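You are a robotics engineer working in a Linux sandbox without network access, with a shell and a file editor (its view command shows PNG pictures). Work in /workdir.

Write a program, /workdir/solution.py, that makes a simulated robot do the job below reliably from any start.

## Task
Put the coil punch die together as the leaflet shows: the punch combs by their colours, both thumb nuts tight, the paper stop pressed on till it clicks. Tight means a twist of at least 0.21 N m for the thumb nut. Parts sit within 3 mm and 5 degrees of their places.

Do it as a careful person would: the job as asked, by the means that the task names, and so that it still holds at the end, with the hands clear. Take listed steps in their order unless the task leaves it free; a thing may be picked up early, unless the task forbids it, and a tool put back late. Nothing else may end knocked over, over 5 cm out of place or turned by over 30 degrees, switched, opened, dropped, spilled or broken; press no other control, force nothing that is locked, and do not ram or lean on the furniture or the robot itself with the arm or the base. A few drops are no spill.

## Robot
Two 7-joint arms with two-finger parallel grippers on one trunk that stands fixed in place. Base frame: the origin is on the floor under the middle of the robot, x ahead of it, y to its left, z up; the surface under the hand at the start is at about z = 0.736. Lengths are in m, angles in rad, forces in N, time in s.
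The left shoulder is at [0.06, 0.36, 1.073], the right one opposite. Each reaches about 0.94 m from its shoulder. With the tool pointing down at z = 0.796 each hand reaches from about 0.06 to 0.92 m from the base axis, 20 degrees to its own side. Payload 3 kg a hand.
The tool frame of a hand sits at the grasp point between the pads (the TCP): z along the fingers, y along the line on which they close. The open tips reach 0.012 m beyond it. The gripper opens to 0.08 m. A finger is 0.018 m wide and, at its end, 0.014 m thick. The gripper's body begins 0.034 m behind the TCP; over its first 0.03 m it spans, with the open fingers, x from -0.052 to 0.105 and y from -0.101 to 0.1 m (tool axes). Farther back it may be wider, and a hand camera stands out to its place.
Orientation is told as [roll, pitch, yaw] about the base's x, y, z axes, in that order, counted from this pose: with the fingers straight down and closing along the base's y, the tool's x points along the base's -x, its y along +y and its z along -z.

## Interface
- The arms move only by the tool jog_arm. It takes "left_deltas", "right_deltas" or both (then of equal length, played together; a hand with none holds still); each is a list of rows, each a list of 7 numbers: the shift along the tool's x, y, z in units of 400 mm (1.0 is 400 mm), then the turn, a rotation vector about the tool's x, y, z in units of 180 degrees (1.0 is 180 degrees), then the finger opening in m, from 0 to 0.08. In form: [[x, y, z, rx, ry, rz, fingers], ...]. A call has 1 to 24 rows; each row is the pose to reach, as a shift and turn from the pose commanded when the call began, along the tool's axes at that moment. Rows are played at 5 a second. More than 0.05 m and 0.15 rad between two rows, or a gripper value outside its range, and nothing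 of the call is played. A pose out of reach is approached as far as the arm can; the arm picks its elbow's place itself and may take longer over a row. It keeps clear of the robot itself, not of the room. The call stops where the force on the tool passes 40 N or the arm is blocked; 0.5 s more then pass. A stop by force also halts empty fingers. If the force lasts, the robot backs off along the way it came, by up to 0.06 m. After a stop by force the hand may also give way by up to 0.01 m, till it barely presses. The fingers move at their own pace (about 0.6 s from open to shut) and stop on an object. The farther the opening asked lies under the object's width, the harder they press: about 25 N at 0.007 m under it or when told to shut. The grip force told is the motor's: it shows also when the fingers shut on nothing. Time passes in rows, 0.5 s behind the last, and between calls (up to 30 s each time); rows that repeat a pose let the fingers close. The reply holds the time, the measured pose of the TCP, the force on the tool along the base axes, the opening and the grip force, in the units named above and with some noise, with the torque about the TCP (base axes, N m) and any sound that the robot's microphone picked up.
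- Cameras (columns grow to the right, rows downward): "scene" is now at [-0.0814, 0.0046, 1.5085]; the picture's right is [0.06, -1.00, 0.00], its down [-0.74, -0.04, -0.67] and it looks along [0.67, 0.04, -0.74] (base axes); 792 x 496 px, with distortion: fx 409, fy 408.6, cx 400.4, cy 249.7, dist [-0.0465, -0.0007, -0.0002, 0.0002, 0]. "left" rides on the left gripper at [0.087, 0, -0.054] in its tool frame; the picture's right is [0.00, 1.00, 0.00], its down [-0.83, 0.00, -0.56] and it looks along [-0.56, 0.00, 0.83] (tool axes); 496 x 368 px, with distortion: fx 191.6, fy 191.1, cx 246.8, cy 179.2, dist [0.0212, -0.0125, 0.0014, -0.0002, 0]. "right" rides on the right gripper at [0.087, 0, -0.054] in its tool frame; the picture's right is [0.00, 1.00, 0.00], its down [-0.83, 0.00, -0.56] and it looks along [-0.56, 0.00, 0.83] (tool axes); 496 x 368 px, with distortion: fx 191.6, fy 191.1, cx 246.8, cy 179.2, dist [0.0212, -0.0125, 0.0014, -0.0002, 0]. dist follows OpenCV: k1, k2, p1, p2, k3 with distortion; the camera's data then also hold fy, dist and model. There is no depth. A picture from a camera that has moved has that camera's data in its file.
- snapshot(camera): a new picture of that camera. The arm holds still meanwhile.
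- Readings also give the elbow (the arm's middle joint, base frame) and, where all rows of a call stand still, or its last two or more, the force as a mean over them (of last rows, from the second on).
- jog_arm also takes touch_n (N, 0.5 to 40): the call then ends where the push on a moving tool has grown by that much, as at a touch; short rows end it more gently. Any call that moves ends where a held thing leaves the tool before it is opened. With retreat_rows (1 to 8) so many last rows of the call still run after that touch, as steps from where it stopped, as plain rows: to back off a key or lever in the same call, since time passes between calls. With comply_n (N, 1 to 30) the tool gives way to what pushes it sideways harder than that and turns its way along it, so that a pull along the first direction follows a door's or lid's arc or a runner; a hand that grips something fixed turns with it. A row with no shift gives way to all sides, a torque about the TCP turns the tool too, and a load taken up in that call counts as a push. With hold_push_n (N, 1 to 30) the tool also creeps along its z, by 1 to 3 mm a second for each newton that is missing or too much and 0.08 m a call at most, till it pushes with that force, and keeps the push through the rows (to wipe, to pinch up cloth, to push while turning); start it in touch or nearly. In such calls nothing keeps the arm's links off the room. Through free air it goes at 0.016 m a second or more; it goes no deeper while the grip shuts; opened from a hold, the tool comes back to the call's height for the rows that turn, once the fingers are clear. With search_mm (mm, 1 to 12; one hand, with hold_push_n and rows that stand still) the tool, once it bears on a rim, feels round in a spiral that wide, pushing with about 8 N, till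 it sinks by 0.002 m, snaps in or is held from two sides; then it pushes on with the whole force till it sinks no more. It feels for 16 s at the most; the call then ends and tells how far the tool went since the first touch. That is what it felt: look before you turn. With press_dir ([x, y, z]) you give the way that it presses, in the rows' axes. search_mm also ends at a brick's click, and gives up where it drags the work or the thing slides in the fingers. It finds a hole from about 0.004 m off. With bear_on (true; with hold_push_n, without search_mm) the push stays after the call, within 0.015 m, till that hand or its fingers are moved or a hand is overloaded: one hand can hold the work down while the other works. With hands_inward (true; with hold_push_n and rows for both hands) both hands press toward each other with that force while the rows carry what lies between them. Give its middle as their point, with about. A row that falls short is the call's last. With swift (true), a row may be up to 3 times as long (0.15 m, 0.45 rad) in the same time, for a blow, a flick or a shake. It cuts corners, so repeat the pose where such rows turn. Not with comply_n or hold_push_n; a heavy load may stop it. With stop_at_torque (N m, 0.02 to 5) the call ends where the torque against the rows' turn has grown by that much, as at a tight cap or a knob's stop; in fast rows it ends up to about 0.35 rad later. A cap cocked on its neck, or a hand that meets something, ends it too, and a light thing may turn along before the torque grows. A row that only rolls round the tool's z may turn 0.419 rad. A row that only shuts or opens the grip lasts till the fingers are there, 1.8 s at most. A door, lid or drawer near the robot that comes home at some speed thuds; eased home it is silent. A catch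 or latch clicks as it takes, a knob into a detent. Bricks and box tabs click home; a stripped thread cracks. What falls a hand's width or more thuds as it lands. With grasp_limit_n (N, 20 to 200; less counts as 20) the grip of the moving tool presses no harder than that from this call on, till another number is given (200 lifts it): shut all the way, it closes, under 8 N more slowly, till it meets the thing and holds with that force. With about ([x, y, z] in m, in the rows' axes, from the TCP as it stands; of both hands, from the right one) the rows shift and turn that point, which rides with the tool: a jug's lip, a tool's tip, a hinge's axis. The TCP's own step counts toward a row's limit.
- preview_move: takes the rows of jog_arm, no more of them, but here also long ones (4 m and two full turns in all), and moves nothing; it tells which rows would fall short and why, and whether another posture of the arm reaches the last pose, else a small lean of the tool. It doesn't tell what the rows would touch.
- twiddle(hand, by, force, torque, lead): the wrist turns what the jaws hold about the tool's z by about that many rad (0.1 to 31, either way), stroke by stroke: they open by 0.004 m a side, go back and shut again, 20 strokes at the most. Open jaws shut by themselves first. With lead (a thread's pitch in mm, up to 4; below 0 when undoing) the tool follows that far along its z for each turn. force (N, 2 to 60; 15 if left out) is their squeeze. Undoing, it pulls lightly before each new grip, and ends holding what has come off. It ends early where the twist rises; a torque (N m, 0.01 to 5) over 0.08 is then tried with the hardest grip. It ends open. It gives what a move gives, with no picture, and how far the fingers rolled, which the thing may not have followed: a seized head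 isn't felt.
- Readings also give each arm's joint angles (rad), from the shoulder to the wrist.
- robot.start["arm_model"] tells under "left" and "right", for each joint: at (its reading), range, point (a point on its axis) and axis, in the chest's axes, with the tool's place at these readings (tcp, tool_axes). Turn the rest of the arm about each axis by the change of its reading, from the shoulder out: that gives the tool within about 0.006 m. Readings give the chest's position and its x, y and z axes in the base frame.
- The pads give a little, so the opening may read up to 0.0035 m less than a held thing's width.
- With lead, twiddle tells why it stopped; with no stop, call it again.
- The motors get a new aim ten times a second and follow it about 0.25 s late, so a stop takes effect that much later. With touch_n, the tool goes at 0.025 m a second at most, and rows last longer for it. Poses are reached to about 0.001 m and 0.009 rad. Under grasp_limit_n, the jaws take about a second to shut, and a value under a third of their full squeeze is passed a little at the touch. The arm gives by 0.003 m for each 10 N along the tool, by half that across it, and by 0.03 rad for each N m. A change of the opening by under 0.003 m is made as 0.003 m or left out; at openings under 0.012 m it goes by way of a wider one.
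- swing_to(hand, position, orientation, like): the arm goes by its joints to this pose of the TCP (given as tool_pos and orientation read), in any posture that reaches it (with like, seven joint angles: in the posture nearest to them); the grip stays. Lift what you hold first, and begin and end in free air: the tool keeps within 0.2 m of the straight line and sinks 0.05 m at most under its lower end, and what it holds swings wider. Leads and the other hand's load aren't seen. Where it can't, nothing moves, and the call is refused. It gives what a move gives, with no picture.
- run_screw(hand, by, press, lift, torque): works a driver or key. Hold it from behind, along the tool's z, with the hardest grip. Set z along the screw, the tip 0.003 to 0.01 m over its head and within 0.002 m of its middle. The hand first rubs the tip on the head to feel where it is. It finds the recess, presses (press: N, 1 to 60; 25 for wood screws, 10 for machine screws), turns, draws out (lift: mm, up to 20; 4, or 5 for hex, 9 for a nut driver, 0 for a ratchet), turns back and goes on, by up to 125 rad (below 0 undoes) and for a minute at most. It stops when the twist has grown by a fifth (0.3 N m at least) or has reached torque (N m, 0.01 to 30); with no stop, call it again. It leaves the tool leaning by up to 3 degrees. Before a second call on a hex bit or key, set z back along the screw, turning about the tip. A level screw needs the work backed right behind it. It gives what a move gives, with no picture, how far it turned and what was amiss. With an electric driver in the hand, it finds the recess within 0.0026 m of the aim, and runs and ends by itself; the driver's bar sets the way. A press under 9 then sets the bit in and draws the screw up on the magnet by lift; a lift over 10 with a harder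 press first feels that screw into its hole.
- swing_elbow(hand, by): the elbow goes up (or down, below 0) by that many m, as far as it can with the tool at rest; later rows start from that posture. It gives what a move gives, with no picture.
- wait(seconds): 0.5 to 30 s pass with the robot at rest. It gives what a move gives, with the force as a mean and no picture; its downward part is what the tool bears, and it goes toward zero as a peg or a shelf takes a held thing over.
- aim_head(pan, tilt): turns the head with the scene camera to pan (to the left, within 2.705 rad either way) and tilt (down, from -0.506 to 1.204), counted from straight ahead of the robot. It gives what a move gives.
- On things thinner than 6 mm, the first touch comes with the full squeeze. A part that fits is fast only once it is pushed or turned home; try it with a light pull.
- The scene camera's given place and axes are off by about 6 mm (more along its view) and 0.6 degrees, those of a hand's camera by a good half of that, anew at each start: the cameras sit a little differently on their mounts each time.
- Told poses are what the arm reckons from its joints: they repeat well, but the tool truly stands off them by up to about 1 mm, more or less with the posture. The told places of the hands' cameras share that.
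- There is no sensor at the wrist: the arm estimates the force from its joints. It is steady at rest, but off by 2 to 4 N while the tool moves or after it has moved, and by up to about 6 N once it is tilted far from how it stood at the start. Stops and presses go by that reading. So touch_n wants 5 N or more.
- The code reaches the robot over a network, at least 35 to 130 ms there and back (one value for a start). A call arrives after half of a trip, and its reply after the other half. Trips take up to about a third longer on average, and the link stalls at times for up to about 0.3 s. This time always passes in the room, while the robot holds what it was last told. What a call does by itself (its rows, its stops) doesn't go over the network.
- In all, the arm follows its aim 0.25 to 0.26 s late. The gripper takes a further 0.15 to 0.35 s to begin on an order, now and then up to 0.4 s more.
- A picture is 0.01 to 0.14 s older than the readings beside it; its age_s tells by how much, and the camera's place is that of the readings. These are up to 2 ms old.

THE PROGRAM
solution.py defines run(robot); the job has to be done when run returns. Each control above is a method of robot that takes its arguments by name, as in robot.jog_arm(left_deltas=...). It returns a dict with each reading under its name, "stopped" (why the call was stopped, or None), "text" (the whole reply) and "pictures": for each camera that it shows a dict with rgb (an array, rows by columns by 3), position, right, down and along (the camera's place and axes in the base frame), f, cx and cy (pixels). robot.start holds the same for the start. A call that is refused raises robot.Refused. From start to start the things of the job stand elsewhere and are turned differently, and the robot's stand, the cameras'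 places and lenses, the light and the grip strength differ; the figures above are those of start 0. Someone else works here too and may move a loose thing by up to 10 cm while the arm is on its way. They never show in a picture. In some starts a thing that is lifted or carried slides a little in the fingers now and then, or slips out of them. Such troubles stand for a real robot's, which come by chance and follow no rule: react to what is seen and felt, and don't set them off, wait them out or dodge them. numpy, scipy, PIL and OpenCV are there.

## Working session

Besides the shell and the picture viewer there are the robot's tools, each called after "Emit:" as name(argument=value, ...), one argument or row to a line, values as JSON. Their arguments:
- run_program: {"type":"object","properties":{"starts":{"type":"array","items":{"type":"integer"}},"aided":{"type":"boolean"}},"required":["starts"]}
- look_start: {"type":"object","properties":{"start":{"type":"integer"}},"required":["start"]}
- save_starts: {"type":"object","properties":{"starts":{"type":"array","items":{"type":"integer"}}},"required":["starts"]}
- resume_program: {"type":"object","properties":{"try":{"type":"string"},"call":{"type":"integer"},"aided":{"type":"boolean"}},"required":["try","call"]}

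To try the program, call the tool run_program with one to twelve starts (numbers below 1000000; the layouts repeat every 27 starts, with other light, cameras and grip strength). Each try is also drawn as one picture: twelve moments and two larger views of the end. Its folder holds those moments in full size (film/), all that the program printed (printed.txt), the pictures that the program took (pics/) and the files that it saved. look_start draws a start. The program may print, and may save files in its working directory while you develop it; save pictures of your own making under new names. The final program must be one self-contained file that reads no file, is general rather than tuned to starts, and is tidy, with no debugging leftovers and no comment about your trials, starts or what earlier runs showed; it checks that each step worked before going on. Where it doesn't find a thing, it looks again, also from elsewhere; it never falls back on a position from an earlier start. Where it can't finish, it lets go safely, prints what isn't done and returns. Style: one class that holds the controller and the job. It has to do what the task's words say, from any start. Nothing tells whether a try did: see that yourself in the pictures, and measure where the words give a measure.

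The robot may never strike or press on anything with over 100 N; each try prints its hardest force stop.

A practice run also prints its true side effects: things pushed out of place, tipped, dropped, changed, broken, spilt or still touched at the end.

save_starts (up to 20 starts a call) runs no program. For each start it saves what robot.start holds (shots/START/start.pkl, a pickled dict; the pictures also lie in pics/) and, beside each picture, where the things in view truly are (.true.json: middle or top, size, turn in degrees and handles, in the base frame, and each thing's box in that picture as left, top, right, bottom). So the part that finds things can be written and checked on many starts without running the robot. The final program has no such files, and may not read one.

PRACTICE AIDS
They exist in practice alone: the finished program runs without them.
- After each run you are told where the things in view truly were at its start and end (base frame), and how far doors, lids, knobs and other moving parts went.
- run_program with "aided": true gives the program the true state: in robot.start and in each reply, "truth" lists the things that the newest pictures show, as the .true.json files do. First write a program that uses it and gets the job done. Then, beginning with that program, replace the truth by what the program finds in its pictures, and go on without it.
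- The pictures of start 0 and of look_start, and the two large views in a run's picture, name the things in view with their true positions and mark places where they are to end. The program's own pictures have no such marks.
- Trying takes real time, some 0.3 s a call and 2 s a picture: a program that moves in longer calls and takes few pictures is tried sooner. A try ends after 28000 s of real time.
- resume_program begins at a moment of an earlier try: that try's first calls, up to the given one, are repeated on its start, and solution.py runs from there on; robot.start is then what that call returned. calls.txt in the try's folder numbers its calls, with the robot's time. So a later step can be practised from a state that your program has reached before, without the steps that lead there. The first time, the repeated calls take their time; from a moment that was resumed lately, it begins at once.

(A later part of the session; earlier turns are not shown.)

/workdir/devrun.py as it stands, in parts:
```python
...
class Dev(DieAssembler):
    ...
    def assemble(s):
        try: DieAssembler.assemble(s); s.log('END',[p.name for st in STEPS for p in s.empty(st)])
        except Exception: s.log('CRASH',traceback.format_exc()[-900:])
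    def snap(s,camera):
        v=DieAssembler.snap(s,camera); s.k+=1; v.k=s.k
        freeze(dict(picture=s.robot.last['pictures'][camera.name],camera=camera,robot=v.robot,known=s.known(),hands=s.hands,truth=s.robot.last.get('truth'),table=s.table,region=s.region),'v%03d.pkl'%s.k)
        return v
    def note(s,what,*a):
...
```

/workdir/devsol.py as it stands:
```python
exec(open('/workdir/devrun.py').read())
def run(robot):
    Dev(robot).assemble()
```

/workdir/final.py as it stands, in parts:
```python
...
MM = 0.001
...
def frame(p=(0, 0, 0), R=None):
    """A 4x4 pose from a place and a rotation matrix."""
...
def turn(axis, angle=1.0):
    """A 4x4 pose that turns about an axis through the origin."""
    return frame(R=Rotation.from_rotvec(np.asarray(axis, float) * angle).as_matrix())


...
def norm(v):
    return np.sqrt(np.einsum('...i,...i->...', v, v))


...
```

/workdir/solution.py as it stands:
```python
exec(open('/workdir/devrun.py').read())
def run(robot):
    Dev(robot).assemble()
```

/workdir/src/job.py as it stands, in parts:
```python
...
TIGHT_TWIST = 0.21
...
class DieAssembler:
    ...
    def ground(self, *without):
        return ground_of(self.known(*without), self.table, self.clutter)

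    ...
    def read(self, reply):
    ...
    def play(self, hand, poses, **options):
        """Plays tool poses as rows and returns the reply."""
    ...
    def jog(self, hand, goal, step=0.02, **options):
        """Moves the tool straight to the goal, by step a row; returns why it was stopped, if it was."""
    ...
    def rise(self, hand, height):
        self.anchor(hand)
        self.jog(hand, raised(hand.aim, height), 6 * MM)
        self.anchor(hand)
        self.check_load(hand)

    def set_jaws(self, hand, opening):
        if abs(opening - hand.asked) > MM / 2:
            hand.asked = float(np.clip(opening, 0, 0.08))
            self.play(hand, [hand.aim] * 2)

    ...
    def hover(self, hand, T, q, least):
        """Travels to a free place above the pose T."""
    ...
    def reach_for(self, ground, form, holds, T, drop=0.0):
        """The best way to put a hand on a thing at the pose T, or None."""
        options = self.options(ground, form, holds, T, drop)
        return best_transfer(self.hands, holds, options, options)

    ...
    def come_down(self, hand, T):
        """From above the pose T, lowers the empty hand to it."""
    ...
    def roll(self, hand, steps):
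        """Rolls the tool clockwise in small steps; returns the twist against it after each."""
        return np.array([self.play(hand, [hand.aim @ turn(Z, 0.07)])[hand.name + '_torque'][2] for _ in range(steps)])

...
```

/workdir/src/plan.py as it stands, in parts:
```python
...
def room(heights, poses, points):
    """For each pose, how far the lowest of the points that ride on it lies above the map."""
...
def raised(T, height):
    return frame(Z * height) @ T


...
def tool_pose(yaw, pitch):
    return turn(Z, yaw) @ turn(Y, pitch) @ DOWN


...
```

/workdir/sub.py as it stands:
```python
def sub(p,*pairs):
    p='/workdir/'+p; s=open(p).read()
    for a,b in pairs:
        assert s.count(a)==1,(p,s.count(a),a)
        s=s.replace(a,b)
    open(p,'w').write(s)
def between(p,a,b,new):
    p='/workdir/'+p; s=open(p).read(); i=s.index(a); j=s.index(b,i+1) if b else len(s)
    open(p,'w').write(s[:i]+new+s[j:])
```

```bash
cd /workdir && cat > tmp/nutx.py <<'E'
exec(open('/workdir/devrun.py').read())
class Done(BaseException): pass
class Ex(Dev):
    def tighten(s,nut,home):
        plan=s.reach_for(s.ground(nut),NUT,TURNING_HOLD,home); hand=plan.hand; out=open('nut.txt','w'); st={'y':None,'a':0}
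        def yaw(r):
            c=[t for t in r.get('truth',[]) if t['name']=='thumb nut' and norm(np.array(t['centre'][:2])-home[:2,3])<.01]
            if not c: return None
            y=c[0]['yaw']
            if st['y'] is not None: st['a']+=-((y-st['y']+300)%360-300)
            st['y']=y; st['z']=c[0]['centre'][2]; return int(st['a'])
        def P(*a): print(*a,file=out,flush=True)
        s.hover(hand,plan.take,plan.take_posture,.03); s.snap(hand.camera); s.set_jaws(hand,.044)
        s.come_down(hand,raised(plan.take,max(nut.T[2,3]-home[2,3]-2*MM,0)))
        def seat():
            up=tool_pose(np.arctan2(-hand.T[1,0],-hand.T[0,0]),0); s.jog(hand,frame([*home[:2,3],max(hand.T[2,3],plan.take[2,3])])@up)
        for a in (15,15,4):
            r=s.read(s.robot.twiddle(hand=hand.name,by=a,force=15,torque=.27,lead=1.25)); hand.aim,hand.asked=hand.T,hand.opening; seat(); P('tw',yaw(r),st)
        def back():
            s.set_jaws(hand,.044); up=tool_pose(np.arctan2(-hand.T[1,0],-hand.T[0,0]),0); s.jog(hand,frame([*home[:2,3],plan.take[2,3]])@up); s.jog(hand,hand.aim@turn(Z,min(hand.arm.high[6]-hand.q[6]-2.7,0)))
        def slow(n,step):
            back(); idle=s.roll(hand,4)[1:].mean(); s.set_jaws(hand,0); rows=[]
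            for _ in range(n):
                r=s.play(hand,[hand.aim@turn(Z,step)]); rows.append((yaw(r),r[hand.name+'_torque'][2]-idle,hand.opening))
            P('slow grip',r[hand.name+'_gripper_force'],'F',hand.force,'idle %.2f'%idle,' '.join('%s:%.2f'%(a,b) for a,b,c in rows),'w',min(c for a,b,c in rows),max(c for a,b,c in rows)); return rows
        for _ in range(6):
            rows=slow(22,.1)
            if rows[-1][0]-rows[-8][0]<3: break
        slow(28,.07)
        for step,n,sw in ((.15,14,0),(.15,14,0),(.41,5,0),(.41,5,0),(.41,5,0),(.44,5,1),(.44,5,1)):
            back(); s.set_jaws(hand,0)
            r=s.play(hand,[hand.aim@turn(Z,step*k) for k in range(1,n+1)],**({'swift':True} if sw else {})); P('fast',step,sw,yaw(r),r[hand.name+'_torque'][2],r['stopped'])
        back()
        for _ in range(2):
            r=s.read(s.robot.twiddle(hand=hand.name,by=4,force=60,torque=1.0)); hand.aim,hand.asked=hand.T,hand.opening; P('tw60',yaw(r),r['stopped']); seat()
        s.set_jaws(hand,.044); s.jog(hand,hand.aim@turn(Z,np.clip(hand.arm.high[6]-hand.q[6],0,2.5)))
        idle=np.mean([s.play(hand,[hand.aim@turn(Z,-.05)])[hand.name+'_torque'][2] for _ in range(6)][1:]); s.set_jaws(hand,0); rows=[]
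        for _ in range(30):
            r=s.play(hand,[hand.aim@turn(Z,-.05)]); rows.append((yaw(r),r[hand.name+'_torque'][2]-idle))
        P('undo',' '.join('%s:%.2f'%a for a in rows))
        s.set_jaws(hand,.044); s.rise(hand,.03); raise Done
def run(robot):
    try: Ex(robot).assemble()
    except Done: pass
E
cp tmp/nutx.py solution.py
```

```text
(no output)
```

Emit:
resume_program(
  try="038_start323",
  call=701,
  aided=true,
)

```text
start 323: the program ran to its end; ended at 1496 s after 223 calls; force stops 1, the hardest at 40 N; side effects: none; picture: runs/039_start323/film.png
truly, at the start (base frame, m): die shoe middle [0.644, -0.005, 0.799], turned -157.0 degrees; chip pan middle [0.477, 0.164, 0.752], turned 136.0 degrees; die plate middle [0.54, 0.323, 0.77], turned -87.0 degrees; guide plate middle [0.608, 0.319, 0.771], turned -91.0 degrees; top bar middle [0.726, 0.412, 0.759], turned 112.0 degrees; punch comb middle [0.757, -0.152, 0.763], turned -17.0 degrees; punch comb middle [0.768, -0.25, 0.764], turned 84.0 degrees; punch comb middle [0.73, -0.325, 0.765], turned -103.0 degrees; punch comb middle [0.716, -0.271, 0.76], turned 148.0 degrees; punch comb middle [0.679, -0.175, 0.78], turned 22.0 degrees; spacer ring middle [0.532, -0.172, 0.756], turned -96.0 degrees; pillar sleeve middle [0.764, -0.205, 0.753], turned 41.0 degrees; spacer ring middle [0.511, -0.219, 0.763], turned -72.0 degrees; pillar sleeve middle [0.479, -0.057, 0.753], turned 172.0 degrees; thumb nut middle [0.549, -0.305, 0.762], turned 81.0 degrees; thumb nut middle [0.645, -0.29, 0.762], turned 152.0 degrees
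truly, at the end (base frame, m): die shoe middle [0.643, -0.005, 0.799], turned -157.0 degrees; chip pan middle [0.649, -0.015, 0.768], turned 23.0 degrees; die plate middle [0.648, -0.016, 0.784], turned -157.0 degrees; guide plate middle [0.648, -0.016, 0.801], turned -157.0 degrees; top bar middle [0.648, -0.015, 0.834], turned 23.0 degrees; punch comb middle [0.694, 0.004, 0.806], turned 23.0 degrees; punch comb middle [0.625, -0.025, 0.805], turned -157.0 degrees; punch comb middle [0.648, -0.016, 0.804], turned -157.0 degrees; punch comb middle [0.671, -0.006, 0.805], turned -157.0 degrees; punch comb middle [0.602, -0.035, 0.806], turned 23.0 degrees; spacer ring middle [0.726, 0.018, 0.792], turned -99.0 degrees; pillar sleeve middle [0.57, -0.05, 0.817], turned -12.0 degrees; spacer ring middle [0.57, -0.049, 0.792], turned -86.0 degrees; pillar sleeve middle [0.726, 0.018, 0.817], turned 170.0 degrees; thumb nut middle [0.569, -0.049, 0.849], turned 73.0 degrees; thumb nut middle [0.645, -0.29, 0.762], turned 152.0 degrees
```

```bash
cd /workdir && cat $(ls -d runs/* | tail -1)/nut.txt
```

```text
tw 0 {'y': -42.0, 'a': 0, 'z': 0.853}
tw 140 {'y': 178.0, 'a': 140.0, 'z': 0.85}
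tw 369 {'y': -51.0, 'a': 369.0, 'z': 0.849}
slow grip 21.0 F [ 1.6 -0.5 -4.7] idle 0.24 375:-0.05 381:-0.11 386:-0.02 392:0.04 398:-0.10 403:0.00 409:-0.02 415:0.00 421:0.00 427:-0.05 432:-0.08 438:0.03 444:-0.04 450:0.03 455:-0.04 461:-0.02 467:-0.08 473:-0.02 478:0.00 484:0.02 490:-0.06 495:-0.05 w 0.0291 0.0291
slow grip 21.1 F [ 0.6 -0.1 -0.5] idle 0.17 501:-0.12 507:0.06 513:-0.08 518:-0.03 524:0.04 530:-0.01 536:0.03 541:0.07 547:0.09 553:-0.04 559:0.06 564:0.02 570:0.06 576:0.10 581:0.09 587:0.29 592:0.29 597:0.31 597:0.26 597:0.13 597:0.03 597:0.02 w 0.0288 0.0298
slow grip 21.4 F [ 3.1  2.3 -1.2] idle 0.20 597:0.04 597:0.05 598:0.21 598:0.09 598:0.14 598:0.03 598:0.05 598:0.21 598:0.17 598:0.21 598:0.07 598:-0.07 599:0.31 599:0.23 599:0.22 599:0.09 599:-0.12 599:0.16 599:0.22 599:-0.02 599:-0.02 599:0.01 w 0.0288 0.0298
slow grip 20.5 F [ 1.9  1.4 -1.4] idle 0.21 599:0.09 599:-0.04 599:-0.18 599:0.14 599:0.16 599:0.11 599:0.30 599:-0.03 599:-0.03 599:-0.10 599:0.03 599:0.24 599:0.16 599:0.17 599:0.17 599:0.11 599:-0.06 599:-0.12 599:0.17 599:0.24 599:0.19 600:0.16 600:0.04 600:0.02 600:-0.04 600:0.09 600:0.38 600:0.10 w 0.0288 0.0298
fast 0.15 0 600 0.28 None
fast 0.15 0 600 0.12 None
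fast 0.41 0 602 0.18 None
fast 0.41 0 602 0.18 None
fast 0.41 0 604 0.33 None
fast 0.44 1 606 0.11 None
fast 0.44 1 606 0.22 None
tw60 607 None
tw60 607 None
undo 607:0.01 607:-0.30 607:-0.35 607:-0.19 607:-0.23 607:-0.16 607:-0.20 607:-0.07 607:-0.12 607:-0.08 607:0.00 607:-0.12 606:-0.26 606:-0.31 606:-0.14 606:-0.16 606:-0.22 606:-0.13 606:-0.03 606:-0.10 606:-0.04 606:0.01 606:-0.31 606:-0.26 606:-0.40 606:-0.22 606:-0.23 606:-0.12 606:-0.13 605:-0.29
```

```bash
cd /workdir && grep -n "def tighten" -A95 src/job.py
```

```text
709:    def tighten(self, nut, home):
710-        """Runs a nut down its thread and ends with a stroke at the hardest grip; tells whether it is felt tight."""
711-        plan = self.reach_for(self.ground(nut), NUT, TURNING_HOLD, home)
712-        if plan is None:
713-            raise RuntimeError('the nut is out of reach')
714-        hand = plan.hand
715-        self.hover(hand, plan.take, plan.take_posture, 0.03)
716-        self.set_jaws(hand, 0.044)
717-        self.come_down(hand, raised(plan.take, max(nut.T[2, 3] - home[2, 3] - 2 * MM, 0)))
718-        for angle in (15, 15, 10, 10, 10):
719-            reply = self.read(self.robot.twiddle(hand=hand.name, by=angle, force=15, torque=0.27, lead=1.25))
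720-            hand.aim, hand.asked = hand.T, hand.opening
721-            upright = tool_pose(np.arctan2(-hand.T[1, 0], -hand.T[0, 0]), 0)
722-            self.jog(hand, frame([*home[:2, 3], max(hand.T[2, 3], plan.take[2, 3])]) @ upright)
723-            if reply['stopped']:
724-                break
725-        self.jog(hand, hand.aim @ turn(Z, min(hand.arm.high[6] - hand.q[6] - 2.6, 0)))
726-        idle = self.roll(hand, 7)[1:].mean()
727-        self.set_jaws(hand, 0)
728-        twist = np.convolve(self.roll(hand, 28) - idle, np.ones(3) / 3, 'valid').max()
729-        self.note('twist', twist)
730-        print(f'The thumb nut stood a twist of {twist:.2f} N m.')
731-        tight = twist > 1.15 * TIGHT_TWIST and hand.opening > 22 * MM
732-        self.set_jaws(hand, 0.044)
733-        self.rise(hand, 0.03)
734-        return tight
735-
736-    def press_home(self, stop, home):
737-        """Presses the paper stop down with the shut fingers unless it has clicked home; tells whether it clicked."""
738-        if self.clicks and lies_at(stop, home, 2 * MM, 1.2 * MM):
739-            return True
740-        plan = self.reach_for(self.ground(stop), STOP, PRESSING_HOLDS, raised(home, STOP.hull[:, 2].max()))
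741-        if plan is None:
742-            raise RuntimeError('the paper stop is out of reach')
743-        hand = plan.hand
744-        self.approach(stop, plan)
745-        self.bear_down(hand, 30, self.touch_down(hand, plan.take), plan.take[2, 3] - 4 * MM)
746-        self.rise(hand, 0.04)
747-        return self.clicks > 0
748-
749-    def confirm(self, thing, place):
750-        """Makes fast a part that lies at its place, if it needs that, and counts it as seated if it is seen so."""
751-        def is_home(within):
752-            return thing.rating > 0.3 and lies_at(thing, self.shoe.T @ place.T, within, within)
753-
754-        make_fast = {'nut': self.tighten, 'stop': self.press_home}.get(thing.form.kind)
755-        fast = make_fast is None or make_fast(thing, self.shoe.T @ place.T)
756-        if not (thing.inspected and is_home(2 * MM)):
757-            self.look_over(thing, place, [self.snap(min(self.hands, key=lambda h: h.parked).camera)])
758-            if not is_home(1.5 * MM):
759-                self.relocate_die()
760-                top = apply(self.shoe.T @ place.T, thing.form.hull[:, 2].max() * Z)
761-                self.look_over(thing, place, self.look_at(top, 3, CLOSE))
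762-        if not (fast and is_home(2 * MM)):
763-            thing.rating, thing.inspected = 0, False
764-            raise RuntimeError(f'the {place.name} is not home yet')
765-        self.forget(thing)
766-        self.seated.append(Record(form=thing.form, T=self.shoe.T @ place.T, place=place))
767-
768-    def haul(self, plan):
769-        """With the jaws shut on a thing, slides it as planned and lets go."""
770-        hand, goal = plan.hand, frame((plan.leave - plan.take)[:3, 3]) @ plan.hand.aim
771-        for touch in (30, 20, 20, 20):
772-            if not self.jog(hand, goal, 3 * MM, touch_n=touch) or norm(hand.force) > 24:
773-                break
774-        self.set_jaws(hand, plan.width + 5 * MM)
775-        self.rise(hand, 0.04)
776-
777-    def drag(self, thing, plan):
778-        """Presses on top of a part with the shut fingers and takes it along as planned."""
779-        hand, shift = plan.hand, (plan.leave - plan.take)[:3, 3]
780-        idle, count = self.touch_down(hand, self.approach(thing, plan)), int(norm(shift) / 0.02) + 1
781-        for _ in range(count):
782-            if not self.bear_down(hand, 24 if thing.form.kind == 'plate' else 7, idle, plan.take[2, 3] - 9 * MM):
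783-                break
784-            self.jog(hand, frame(shift / count) @ hand.aim, 3 * MM, touch_n=20)
785-        self.rise(hand, 0.04)
786-
787-    def slide(self, thing):
788-        """Slides a part toward where it can be lifted; tells whether there was a way."""
789-        if not (choice := self.plan_slide(thing)):
790-            return False
791-        plan, outcome = choice
792-        self.note('SLIDE', thing.form.kind, plan.width, (plan.leave - plan.take)[:3, 3], plan.cost)
793-        self.mishaps.append(plan.take)
794-        if plan.width:
795-            self.grasp(thing, plan)
796-            self.haul(plan)
797-        else:
798-            self.drag(thing, plan)
799-        thing.T = outcome
800-        return True
801-
802-    def clear_round(self, thing):
803-        """Works at moving away a loose part that keeps the hands from this one; tells whether there is a way."""
804-        def is_free(*without):
```

```bash
cd /workdir && cat runs/039_start323/nut.txt | head -120; cat tmp/nutx.py
```

```text
tw 0 {'y': -42.0, 'a': 0, 'z': 0.853}
tw 140 {'y': 178.0, 'a': 140.0, 'z': 0.85}
tw 369 {'y': -51.0, 'a': 369.0, 'z': 0.849}
slow grip 21.0 F [ 1.6 -0.5 -4.7] idle 0.24 375:-0.05 381:-0.11 386:-0.02 392:0.04 398:-0.10 403:0.00 409:-0.02 415:0.00 421:0.00 427:-0.05 432:-0.08 438:0.03 444:-0.04 450:0.03 455:-0.04 461:-0.02 467:-0.08 473:-0.02 478:0.00 484:0.02 490:-0.06 495:-0.05 w 0.0291 0.0291
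slow grip 21.1 F [ 0.6 -0.1 -0.5] idle 0.17 501:-0.12 507:0.06 513:-0.08 518:-0.03 524:0.04 530:-0.01 536:0.03 541:0.07 547:0.09 553:-0.04 559:0.06 564:0.02 570:0.06 576:0.10 581:0.09 587:0.29 592:0.29 597:0.31 597:0.26 597:0.13 597:0.03 597:0.02 w 0.0288 0.0298
slow grip 21.4 F [ 3.1  2.3 -1.2] idle 0.20 597:0.04 597:0.05 598:0.21 598:0.09 598:0.14 598:0.03 598:0.05 598:0.21 598:0.17 598:0.21 598:0.07 598:-0.07 599:0.31 599:0.23 599:0.22 599:0.09 599:-0.12 599:0.16 599:0.22 599:-0.02 599:-0.02 599:0.01 w 0.0288 0.0298
slow grip 20.5 F [ 1.9  1.4 -1.4] idle 0.21 599:0.09 599:-0.04 599:-0.18 599:0.14 599:0.16 599:0.11 599:0.30 599:-0.03 599:-0.03 599:-0.10 599:0.03 599:0.24 599:0.16 599:0.17 599:0.17 599:0.11 599:-0.06 599:-0.12 599:0.17 599:0.24 599:0.19 600:0.16 600:0.04 600:0.02 600:-0.04 600:0.09 600:0.38 600:0.10 w 0.0288 0.0298
fast 0.15 0 600 0.28 None
fast 0.15 0 600 0.12 None
fast 0.41 0 602 0.18 None
fast 0.41 0 602 0.18 None
fast 0.41 0 604 0.33 None
fast 0.44 1 606 0.11 None
fast 0.44 1 606 0.22 None
tw60 607 None
tw60 607 None
undo 607:0.01 607:-0.30 607:-0.35 607:-0.19 607:-0.23 607:-0.16 607:-0.20 607:-0.07 607:-0.12 607:-0.08 607:0.00 607:-0.12 606:-0.26 606:-0.31 606:-0.14 606:-0.16 606:-0.22 606:-0.13 606:-0.03 606:-0.10 606:-0.04 606:0.01 606:-0.31 606:-0.26 606:-0.40 606:-0.22 606:-0.23 606:-0.12 606:-0.13 605:-0.29
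exec(open('/workdir/devrun.py').read())
class Done(BaseException): pass
class Ex(Dev):
    def tighten(s,nut,home):
        plan=s.reach_for(s.ground(nut),NUT,TURNING_HOLD,home); hand=plan.hand; out=open('nut.txt','w'); st={'y':None,'a':0}
        def yaw(r):
            c=[t for t in r.get('truth',[]) if t['name']=='thumb nut' and norm(np.array(t['centre'][:2])-home[:2,3])<.01]
            if not c: return None
            y=c[0]['yaw']
            if st['y'] is not None: st['a']+=-((y-st['y']+300)%360-300)
            st['y']=y; st['z']=c[0]['centre'][2]; return int(st['a'])
        def P(*a): print(*a,file=out,flush=True)
        s.hover(hand,plan.take,plan.take_posture,.03); s.snap(hand.camera); s.set_jaws(hand,.044)
        s.come_down(hand,raised(plan.take,max(nut.T[2,3]-home[2,3]-2*MM,0)))
        def seat():
            up=tool_pose(np.arctan2(-hand.T[1,0],-hand.T[0,0]),0); s.jog(hand,frame([*home[:2,3],max(hand.T[2,3],plan.take[2,3])])@up)
        for a in (15,15,4):
            r=s.read(s.robot.twiddle(hand=hand.name,by=a,force=15,torque=.27,lead=1.25)); hand.aim,hand.asked=hand.T,hand.opening; seat(); P('tw',yaw(r),st)
        def back():
            s.set_jaws(hand,.044); up=tool_pose(np.arctan2(-hand.T[1,0],-hand.T[0,0]),0); s.jog(hand,frame([*home[:2,3],plan.take[2,3]])@up); s.jog(hand,hand.aim@turn(Z,min(hand.arm.high[6]-hand.q[6]-2.7,0)))
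        def slow(n,step):
            back(); idle=s.roll(hand,4)[1:].mean(); s.set_jaws(hand,0); rows=[]
            for _ in range(n):
                r=s.play(hand,[hand.aim@turn(Z,step)]); rows.append((yaw(r),r[hand.name+'_torque'][2]-idle,hand.opening))
            P('slow grip',r[hand.name+'_gripper_force'],'F',hand.force,'idle %.2f'%idle,' '.join('%s:%.2f'%(a,b) for a,b,c in rows),'w',min(c for a,b,c in rows),max(c for a,b,c in rows)); return rows
        for _ in range(6):
            rows=slow(22,.1)
            if rows[-1][0]-rows[-8][0]<3: break
        slow(28,.07)
        for step,n,sw in ((.15,14,0),(.15,14,0),(.41,5,0),(.41,5,0),(.41,5,0),(.44,5,1),(.44,5,1)):
            back(); s.set_jaws(hand,0)
            r=s.play(hand,[hand.aim@turn(Z,step*k) for k in range(1,n+1)],**({'swift':True} if sw else {})); P('fast',step,sw,yaw(r),r[hand.name+'_torque'][2],r['stopped'])
        back()
        for _ in range(2):
            r=s.read(s.robot.twiddle(hand=hand.name,by=4,force=60,torque=1.0)); hand.aim,hand.asked=hand.T,hand.opening; P('tw60',yaw(r),r['stopped']); seat()
        s.set_jaws(hand,.044); s.jog(hand,hand.aim@turn(Z,np.clip(hand.arm.high[6]-hand.q[6],0,2.5)))
        idle=np.mean([s.play(hand,[hand.aim@turn(Z,-.05)])[hand.name+'_torque'][2] for _ in range(6)][1:]); s.set_jaws(hand,0); rows=[]
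        for _ in range(30):
            r=s.play(hand,[hand.aim@turn(Z,-.05)]); rows.append((yaw(r),r[hand.name+'_torque'][2]-idle))
        P('undo',' '.join('%s:%.2f'%a for a in rows))
        s.set_jaws(hand,.044); s.rise(hand,.03); raise Done
def run(robot):
    try: Ex(robot).assemble()
    except Done: pass
```

```bash
cd /workdir && grep -n "def roll" -A14 src/job.py; grep -n "def play" -A40 src/*.py | head -90; grep -n "def jog" -A30 src/*.py | head -60
```

```text
705:    def roll(self, hand, steps):
706-        """Rolls the tool clockwise in small steps; returns the twist against it after each."""
707-        return np.array([self.play(hand, [hand.aim @ turn(Z, 0.07)])[hand.name + '_torque'][2] for _ in range(steps)])
708-
709-    def tighten(self, nut, home):
710-        """Runs a nut down its thread and ends with a stroke at the hardest grip; tells whether it is felt tight."""
711-        plan = self.reach_for(self.ground(nut), NUT, TURNING_HOLD, home)
712-        if plan is None:
713-            raise RuntimeError('the nut is out of reach')
714-        hand = plan.hand
715-        self.hover(hand, plan.take, plan.take_posture, 0.03)
716-        self.set_jaws(hand, 0.044)
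717-        self.come_down(hand, raised(plan.take, max(nut.T[2, 3] - home[2, 3] - 2 * MM, 0)))
718-        for angle in (15, 15, 10, 10, 10):
719-            reply = self.read(self.robot.twiddle(hand=hand.name, by=angle, force=15, torque=0.27, lead=1.25))
src/job.py:82:    def play(self, hand, poses, **options):
src/job.py-83-        """Plays tool poses as rows and returns the reply."""
src/job.py-84-        rows = [np.r_[step[:3, 3] / 0.4, rotvec(step[:3, :3]) / np.pi, hand.asked].tolist()
src/job.py-85-                for step in (inv(hand.aim) @ T for T in poses)]
src/job.py-86-        reply = self.read(self.robot.jog_arm(**{hand.name + '_deltas': rows}, **options))
src/job.py-87-        if reply['stopped']:
src/job.py-88-            way = offset(hand.aim, poses[-1])
src/job.py-89-            share = (hand.T - hand.aim)[:3, 3] @ way[:3] / (way[:3] @ way[:3] + 1e-9)
src/job.py-90-            poses = [nudged(hand.aim, way * np.clip(share, 0, 1))]
src/job.py-91-        hand.aim, hand.parked = poses[-1], False
src/job.py-92-        if 'now the measured one' in reply['text']:
src/job.py-93-            hand.aim = hand.T
src/job.py-94-        return reply
src/job.py-95-
src/job.py-96-    @staticmethod
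src/job.py-97-    def anchor(hand):
src/job.py-98-        """With the tool in free air, takes the measured pose for the commanded one if the two have parted."""
src/job.py-99-        if norm(offset(hand.aim, hand.T) * [1, 1, 1, 0.05, 0.05, 0.05]) > 1.5 * MM:
src/job.py-100-            hand.aim = hand.T
src/job.py-101-
src/job.py-102-    def jog(self, hand, goal, step=0.02, **options):
src/job.py-103-        """Moves the tool straight to the goal, by step a row; returns why it was stopped, if it was."""
src/job.py-104-        way = offset(hand.aim, goal)
src/job.py-105-        count = int(max(norm(way[:3]) / step, norm(way[3:]) / min(5 * step + 0.02, 0.12))) + 1
src/job.py-106-        poses = [nudged(hand.aim, way * k / count) for k in range(1, count + 1)]
src/job.py-107-        for k in range(0, count, 24):
src/job.py-108-            stopped = self.play(hand, poses[k:k + 24], **options)['stopped']
src/job.py-109-            if stopped:
src/job.py-110-                return stopped
src/job.py-111-        return None
src/job.py-112-
src/job.py-113-    def descend(self, hand, goal, step, touch=6):
src/job.py-114-        """Lowers the tool to the goal unless it touches something; tells how far above the goal it ended."""
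src/job.py-115-        stopped = self.jog(hand, goal, step, touch_n=touch)
src/job.py-116-        self.note('down', hand, goal, stopped)
src/job.py-117-        self.check_load(hand)
src/job.py-118-        return hand.T[2, 3] - goal[2, 3]
src/job.py-119-
src/job.py-120-    def rise(self, hand, height):
src/job.py-121-        self.anchor(hand)
src/job.py-122-        self.jog(hand, raised(hand.aim, height), 6 * MM)
src/job.py:102:    def jog(self, hand, goal, step=0.02, **options):
src/job.py-103-        """Moves the tool straight to the goal, by step a row; returns why it was stopped, if it was."""
src/job.py-104-        way = offset(hand.aim, goal)
src/job.py-105-        count = int(max(norm(way[:3]) / step, norm(way[3:]) / min(5 * step + 0.02, 0.12))) + 1
src/job.py-106-        poses = [nudged(hand.aim, way * k / count) for k in range(1, count + 1)]
src/job.py-107-        for k in range(0, count, 24):
src/job.py-108-            stopped = self.play(hand, poses[k:k + 24], **options)['stopped']
src/job.py-109-            if stopped:
src/job.py-110-                return stopped
src/job.py-111-        return None
src/job.py-112-
src/job.py-113-    def descend(self, hand, goal, step, touch=6):
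src/job.py-114-        """Lowers the tool to the goal unless it touches something; tells how far above the goal it ended."""
src/job.py-115-        stopped = self.jog(hand, goal, step, touch_n=touch)
src/job.py-116-        self.note('down', hand, goal, stopped)
src/job.py-117-        self.check_load(hand)
src/job.py-118-        return hand.T[2, 3] - goal[2, 3]
src/job.py-119-
src/job.py-120-    def rise(self, hand, height):
src/job.py-121-        self.anchor(hand)
src/job.py-122-        self.jog(hand, raised(hand.aim, height), 6 * MM)
src/job.py-123-        self.anchor(hand)
src/job.py-124-        self.check_load(hand)
src/job.py-125-
src/job.py-126-    def set_jaws(self, hand, opening):
src/job.py-127-        if abs(opening - hand.asked) > MM / 2:
src/job.py-128-            hand.asked = float(np.clip(opening, 0, 0.08))
src/job.py-129-            self.play(hand, [hand.aim] * 2)
src/job.py-130-
src/job.py-131-    @staticmethod
src/job.py-132-    def riding_points(hand):
```

```bash
cd /workdir && export OMP_NUM_THREADS=1 && cp -r src old/src_038 && cat > tmp/ed40.py <<'EOF'
import sys; sys.path.insert(0,'/workdir')
from sub import sub
sub('/workdir/src/job.py',
('''    def tighten(self, nut, home):
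        """Runs a nut down its thread and ends with a stroke at the hardest grip; tells whether it is felt tight."""
''','''    def wind_back(self, hand):
        """Opens the jaws round a nut and rolls the tool back to where a whole stroke has room."""
        self.set_jaws(hand, 0.044)
        self.jog(hand, hand.aim @ turn(Z, min(hand.arm.high[6] - hand.q[6] - 2.6, 0)))

    def wrench(self, hand):
        """Turns a nut at the hardest grip till the pads slip and tells whether it stood enough twist.

        Pads that slip fast drag harder, so quick strokes follow where the margin is small.
        """
        self.wind_back(hand)
        idle = self.roll(hand, 7)[1:].mean()
        self.set_jaws(hand, 0)
        twist = np.convolve(self.roll(hand, 28) - idle, np.ones(3) / 3, 'valid').max()
        self.note('twist', twist)
        print(f'The thumb nut stood a twist of {twist:.2f} N m.')
        if hand.opening < 22 * MM:
            return False
        for _ in range(2 if twist < 1.6 * TIGHT_TWIST else 0):
            self.wind_back(hand)
            self.set_jaws(hand, 0)
            self.play(hand, [hand.aim @ turn(Z, 0.41 * k) for k in range(1, 6)])
        return twist > 1.15 * TIGHT_TWIST

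    def tighten(self, nut, home):
        """Runs a nut down its thread and ends with strokes at the hardest grip; tells whether it is felt tight."""
'''),
('''        self.jog(hand, hand.aim @ turn(Z, min(hand.arm.high[6] - hand.q[6] - 2.6, 0)))
        idle = self.roll(hand, 7)[1:].mean()
        self.set_jaws(hand, 0)
        twist = np.convolve(self.roll(hand, 28) - idle, np.ones(3) / 3, 'valid').max()
        self.note('twist', twist)
        print(f'The thumb nut stood a twist of {twist:.2f} N m.')
        tight = twist > 1.15 * TIGHT_TWIST and hand.opening > 22 * MM
        self.set_jaws(hand, 0.044)
''','''        tight = any(self.wrench(hand) for _ in range(3))
        self.set_jaws(hand, 0.044)
'''))
EOF
python tmp/ed40.py && sed -n 700,755p src/job.py && python build.py && cp devsol.py solution.py && cat devsol.py
```

```text
Traceback (most recent call last):
  File "/workdir/tmp/ed40.py", line 3, in <module>
    sub('/workdir/src/job.py',
    ~~~^^^^^^^^^^^^^^^^^^^^^^^
  File "/workdir/sub.py", line 2, in sub
    p='/workdir/'+p; s=open(p).read()
                       ~~~~^^^
FileNotFoundError: [Errno 2] No such file or directory: '/workdir//workdir/src/job.py'
```

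```bash
cd /workdir && export OMP_NUM_THREADS=1 && sed -i "s#sub('/workdir/src/job.py'#sub('src/job.py'#" tmp/ed40.py && python tmp/ed40.py && sed -n 700,755p src/job.py && python build.py && cp devsol.py solution.py && cat devsol.py
```

```text
        self.pick(thing, plan)
        self.mishaps[-1] = plan.leave
        self.deliver(plan.hand, plan.station)
        self.mishaps.pop()

    def roll(self, hand, steps):
        """Rolls the tool clockwise in small steps; returns the twist against it after each."""
        return np.array([self.play(hand, [hand.aim @ turn(Z, 0.07)])[hand.name + '_torque'][2] for _ in range(steps)])

    def wind_back(self, hand):
        """Opens the jaws round a nut and rolls the tool back to where a whole stroke has room."""
        self.set_jaws(hand, 0.044)
        self.jog(hand, hand.aim @ turn(Z, min(hand.arm.high[6] - hand.q[6] - 2.6, 0)))

    def wrench(self, hand):
        """Turns a nut at the hardest grip till the pads slip and tells whether it stood enough twist.

        Pads that slip fast drag harder, so quick strokes follow where the margin is small.
        """
        self.wind_back(hand)
        idle = self.roll(hand, 7)[1:].mean()
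        self.set_jaws(hand, 0)
        twist = np.convolve(self.roll(hand, 28) - idle, np.ones(3) / 3, 'valid').max()
        self.note('twist', twist)
        print(f'The thumb nut stood a twist of {twist:.2f} N m.')
        if hand.opening < 22 * MM:
            return False
        for _ in range(2 if twist < 1.6 * TIGHT_TWIST else 0):
            self.wind_back(hand)
            self.set_jaws(hand, 0)
            self.play(hand, [hand.aim @ turn(Z, 0.41 * k) for k in range(1, 6)])
        return twist > 1.15 * TIGHT_TWIST

    def tighten(self, nut, home):
        """Runs a nut down its thread and ends with strokes at the hardest grip; tells whether it is felt tight."""
        plan = self.reach_for(self.ground(nut), NUT, TURNING_HOLD, home)
        if plan is None:
            raise RuntimeError('the nut is out of reach')
        hand = plan.hand
        self.hover(hand, plan.take, plan.take_posture, 0.03)
        self.set_jaws(hand, 0.044)
        self.come_down(hand, raised(plan.take, max(nut.T[2, 3] - home[2, 3] - 2 * MM, 0)))
        for angle in (15, 15, 10, 10, 10):
            reply = self.read(self.robot.twiddle(hand=hand.name, by=angle, force=15, torque=0.27, lead=1.25))
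            hand.aim, hand.asked = hand.T, hand.opening
            upright = tool_pose(np.arctan2(-hand.T[1, 0], -hand.T[0, 0]), 0)
            self.jog(hand, frame([*home[:2, 3], max(hand.T[2, 3], plan.take[2, 3])]) @ upright)
            if reply['stopped']:
                break
        tight = any(self.wrench(hand) for _ in range(3))
        self.set_jaws(hand, 0.044)
        self.rise(hand, 0.03)
        return tight

    def press_home(self, stop, home):
        """Presses the paper stop down with the shut fingers unless it has clicked home; tells whether it clicked."""
2367 lines; long: []
unknown attrs set()
unused []
exec(open('/workdir/devrun.py').read())
def run(robot):
    Dev(robot).assemble()
```

Emit:
resume_program(
  try="038_start323",
  call=701,
  aided=true,
)

```text
start 323: the program ran to its end; ended at 1667 s after 225 calls; force stops 0; side effects: none; picture: runs/040_start323/film.png
truly, at the start (base frame, m): die shoe middle [0.644, -0.005, 0.799], turned -157.0 degrees; chip pan middle [0.477, 0.164, 0.752], turned 136.0 degrees; die plate middle [0.54, 0.323, 0.77], turned -87.0 degrees; guide plate middle [0.608, 0.319, 0.771], turned -91.0 degrees; top bar middle [0.726, 0.412, 0.759], turned 112.0 degrees; punch comb middle [0.757, -0.152, 0.763], turned -17.0 degrees; punch comb middle [0.768, -0.25, 0.764], turned 84.0 degrees; punch comb middle [0.73, -0.325, 0.765], turned -103.0 degrees; punch comb middle [0.716, -0.271, 0.76], turned 148.0 degrees; punch comb middle [0.679, -0.175, 0.78], turned 22.0 degrees; spacer ring middle [0.532, -0.172, 0.756], turned -96.0 degrees; pillar sleeve middle [0.764, -0.205, 0.753], turned 41.0 degrees; spacer ring middle [0.511, -0.219, 0.763], turned -72.0 degrees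; pillar sleeve middle [0.479, -0.057, 0.753], turned 172.0 degrees; thumb nut middle [0.549, -0.305, 0.762], turned 81.0 degrees; thumb nut middle [0.645, -0.29, 0.762], turned 152.0 degrees
truly, at the end (base frame, m): die shoe middle [0.643, -0.005, 0.799], turned -157.0 degrees; chip pan middle [0.649, -0.015, 0.768], turned 23.0 degrees; die plate middle [0.648, -0.015, 0.784], turned -157.0 degrees; guide plate middle [0.648, -0.016, 0.801], turned -157.0 degrees; top bar middle [0.648, -0.016, 0.834], turned 23.0 degrees; punch comb middle [0.694, 0.004, 0.806], turned 23.0 degrees; punch comb middle [0.626, -0.025, 0.805], turned -157.0 degrees; punch comb middle [0.648, -0.016, 0.804], turned -157.0 degrees; punch comb middle [0.671, -0.006, 0.805], turned -157.0 degrees; punch comb middle [0.603, -0.035, 0.806], turned 23.0 degrees; pillar sleeve middle [0.57, -0.05, 0.817], turned -12.0 degrees; pillar sleeve middle [0.726, 0.018, 0.817], turned 170.0 degrees; thumb nut middle [0.57, -0.049, 0.849], turned 72.0 degrees; thumb nut middle [0.726, 0.018, 0.849], turned -148.0 degrees; paper stop middle [0.698, 0.052, 0.779], turned 128.0 degrees; binding disc middle [0.564, 0.616, 0.769], turned -91.0 degrees
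The thumb nut stood a twist of 0.25 N m.
The thumb nut stood a twist of 0.32 N m.
The die is put together.
```

```bash
cd /workdir && export OMP_NUM_THREADS=1 && cp final.py solution.py && cp final.py old/final_041.py && python -c "import ast;ast.parse(open('solution.py').read())" && grep -n "open(\|truth\|note(\|/workdir" solution.py; python -c "
for s in range(324,360): print(s,s%27,end='; ')"
```

```text
324 0; 325 1; 326 2; 327 3; 328 4; 329 5; 330 6; 331 7; 332 8; 333 9; 334 10; 335 11; 336 12; 337 13; 338 14; 339 15; 340 16; 341 17; 342 18; 343 19; 344 20; 345 21; 346 22; 347 23; 348 24; 349 25; 350 26; 351 0; 352 1; 353 2; 354 3; 355 4; 356 5; 357 6; 358 7; 359 8; 
```

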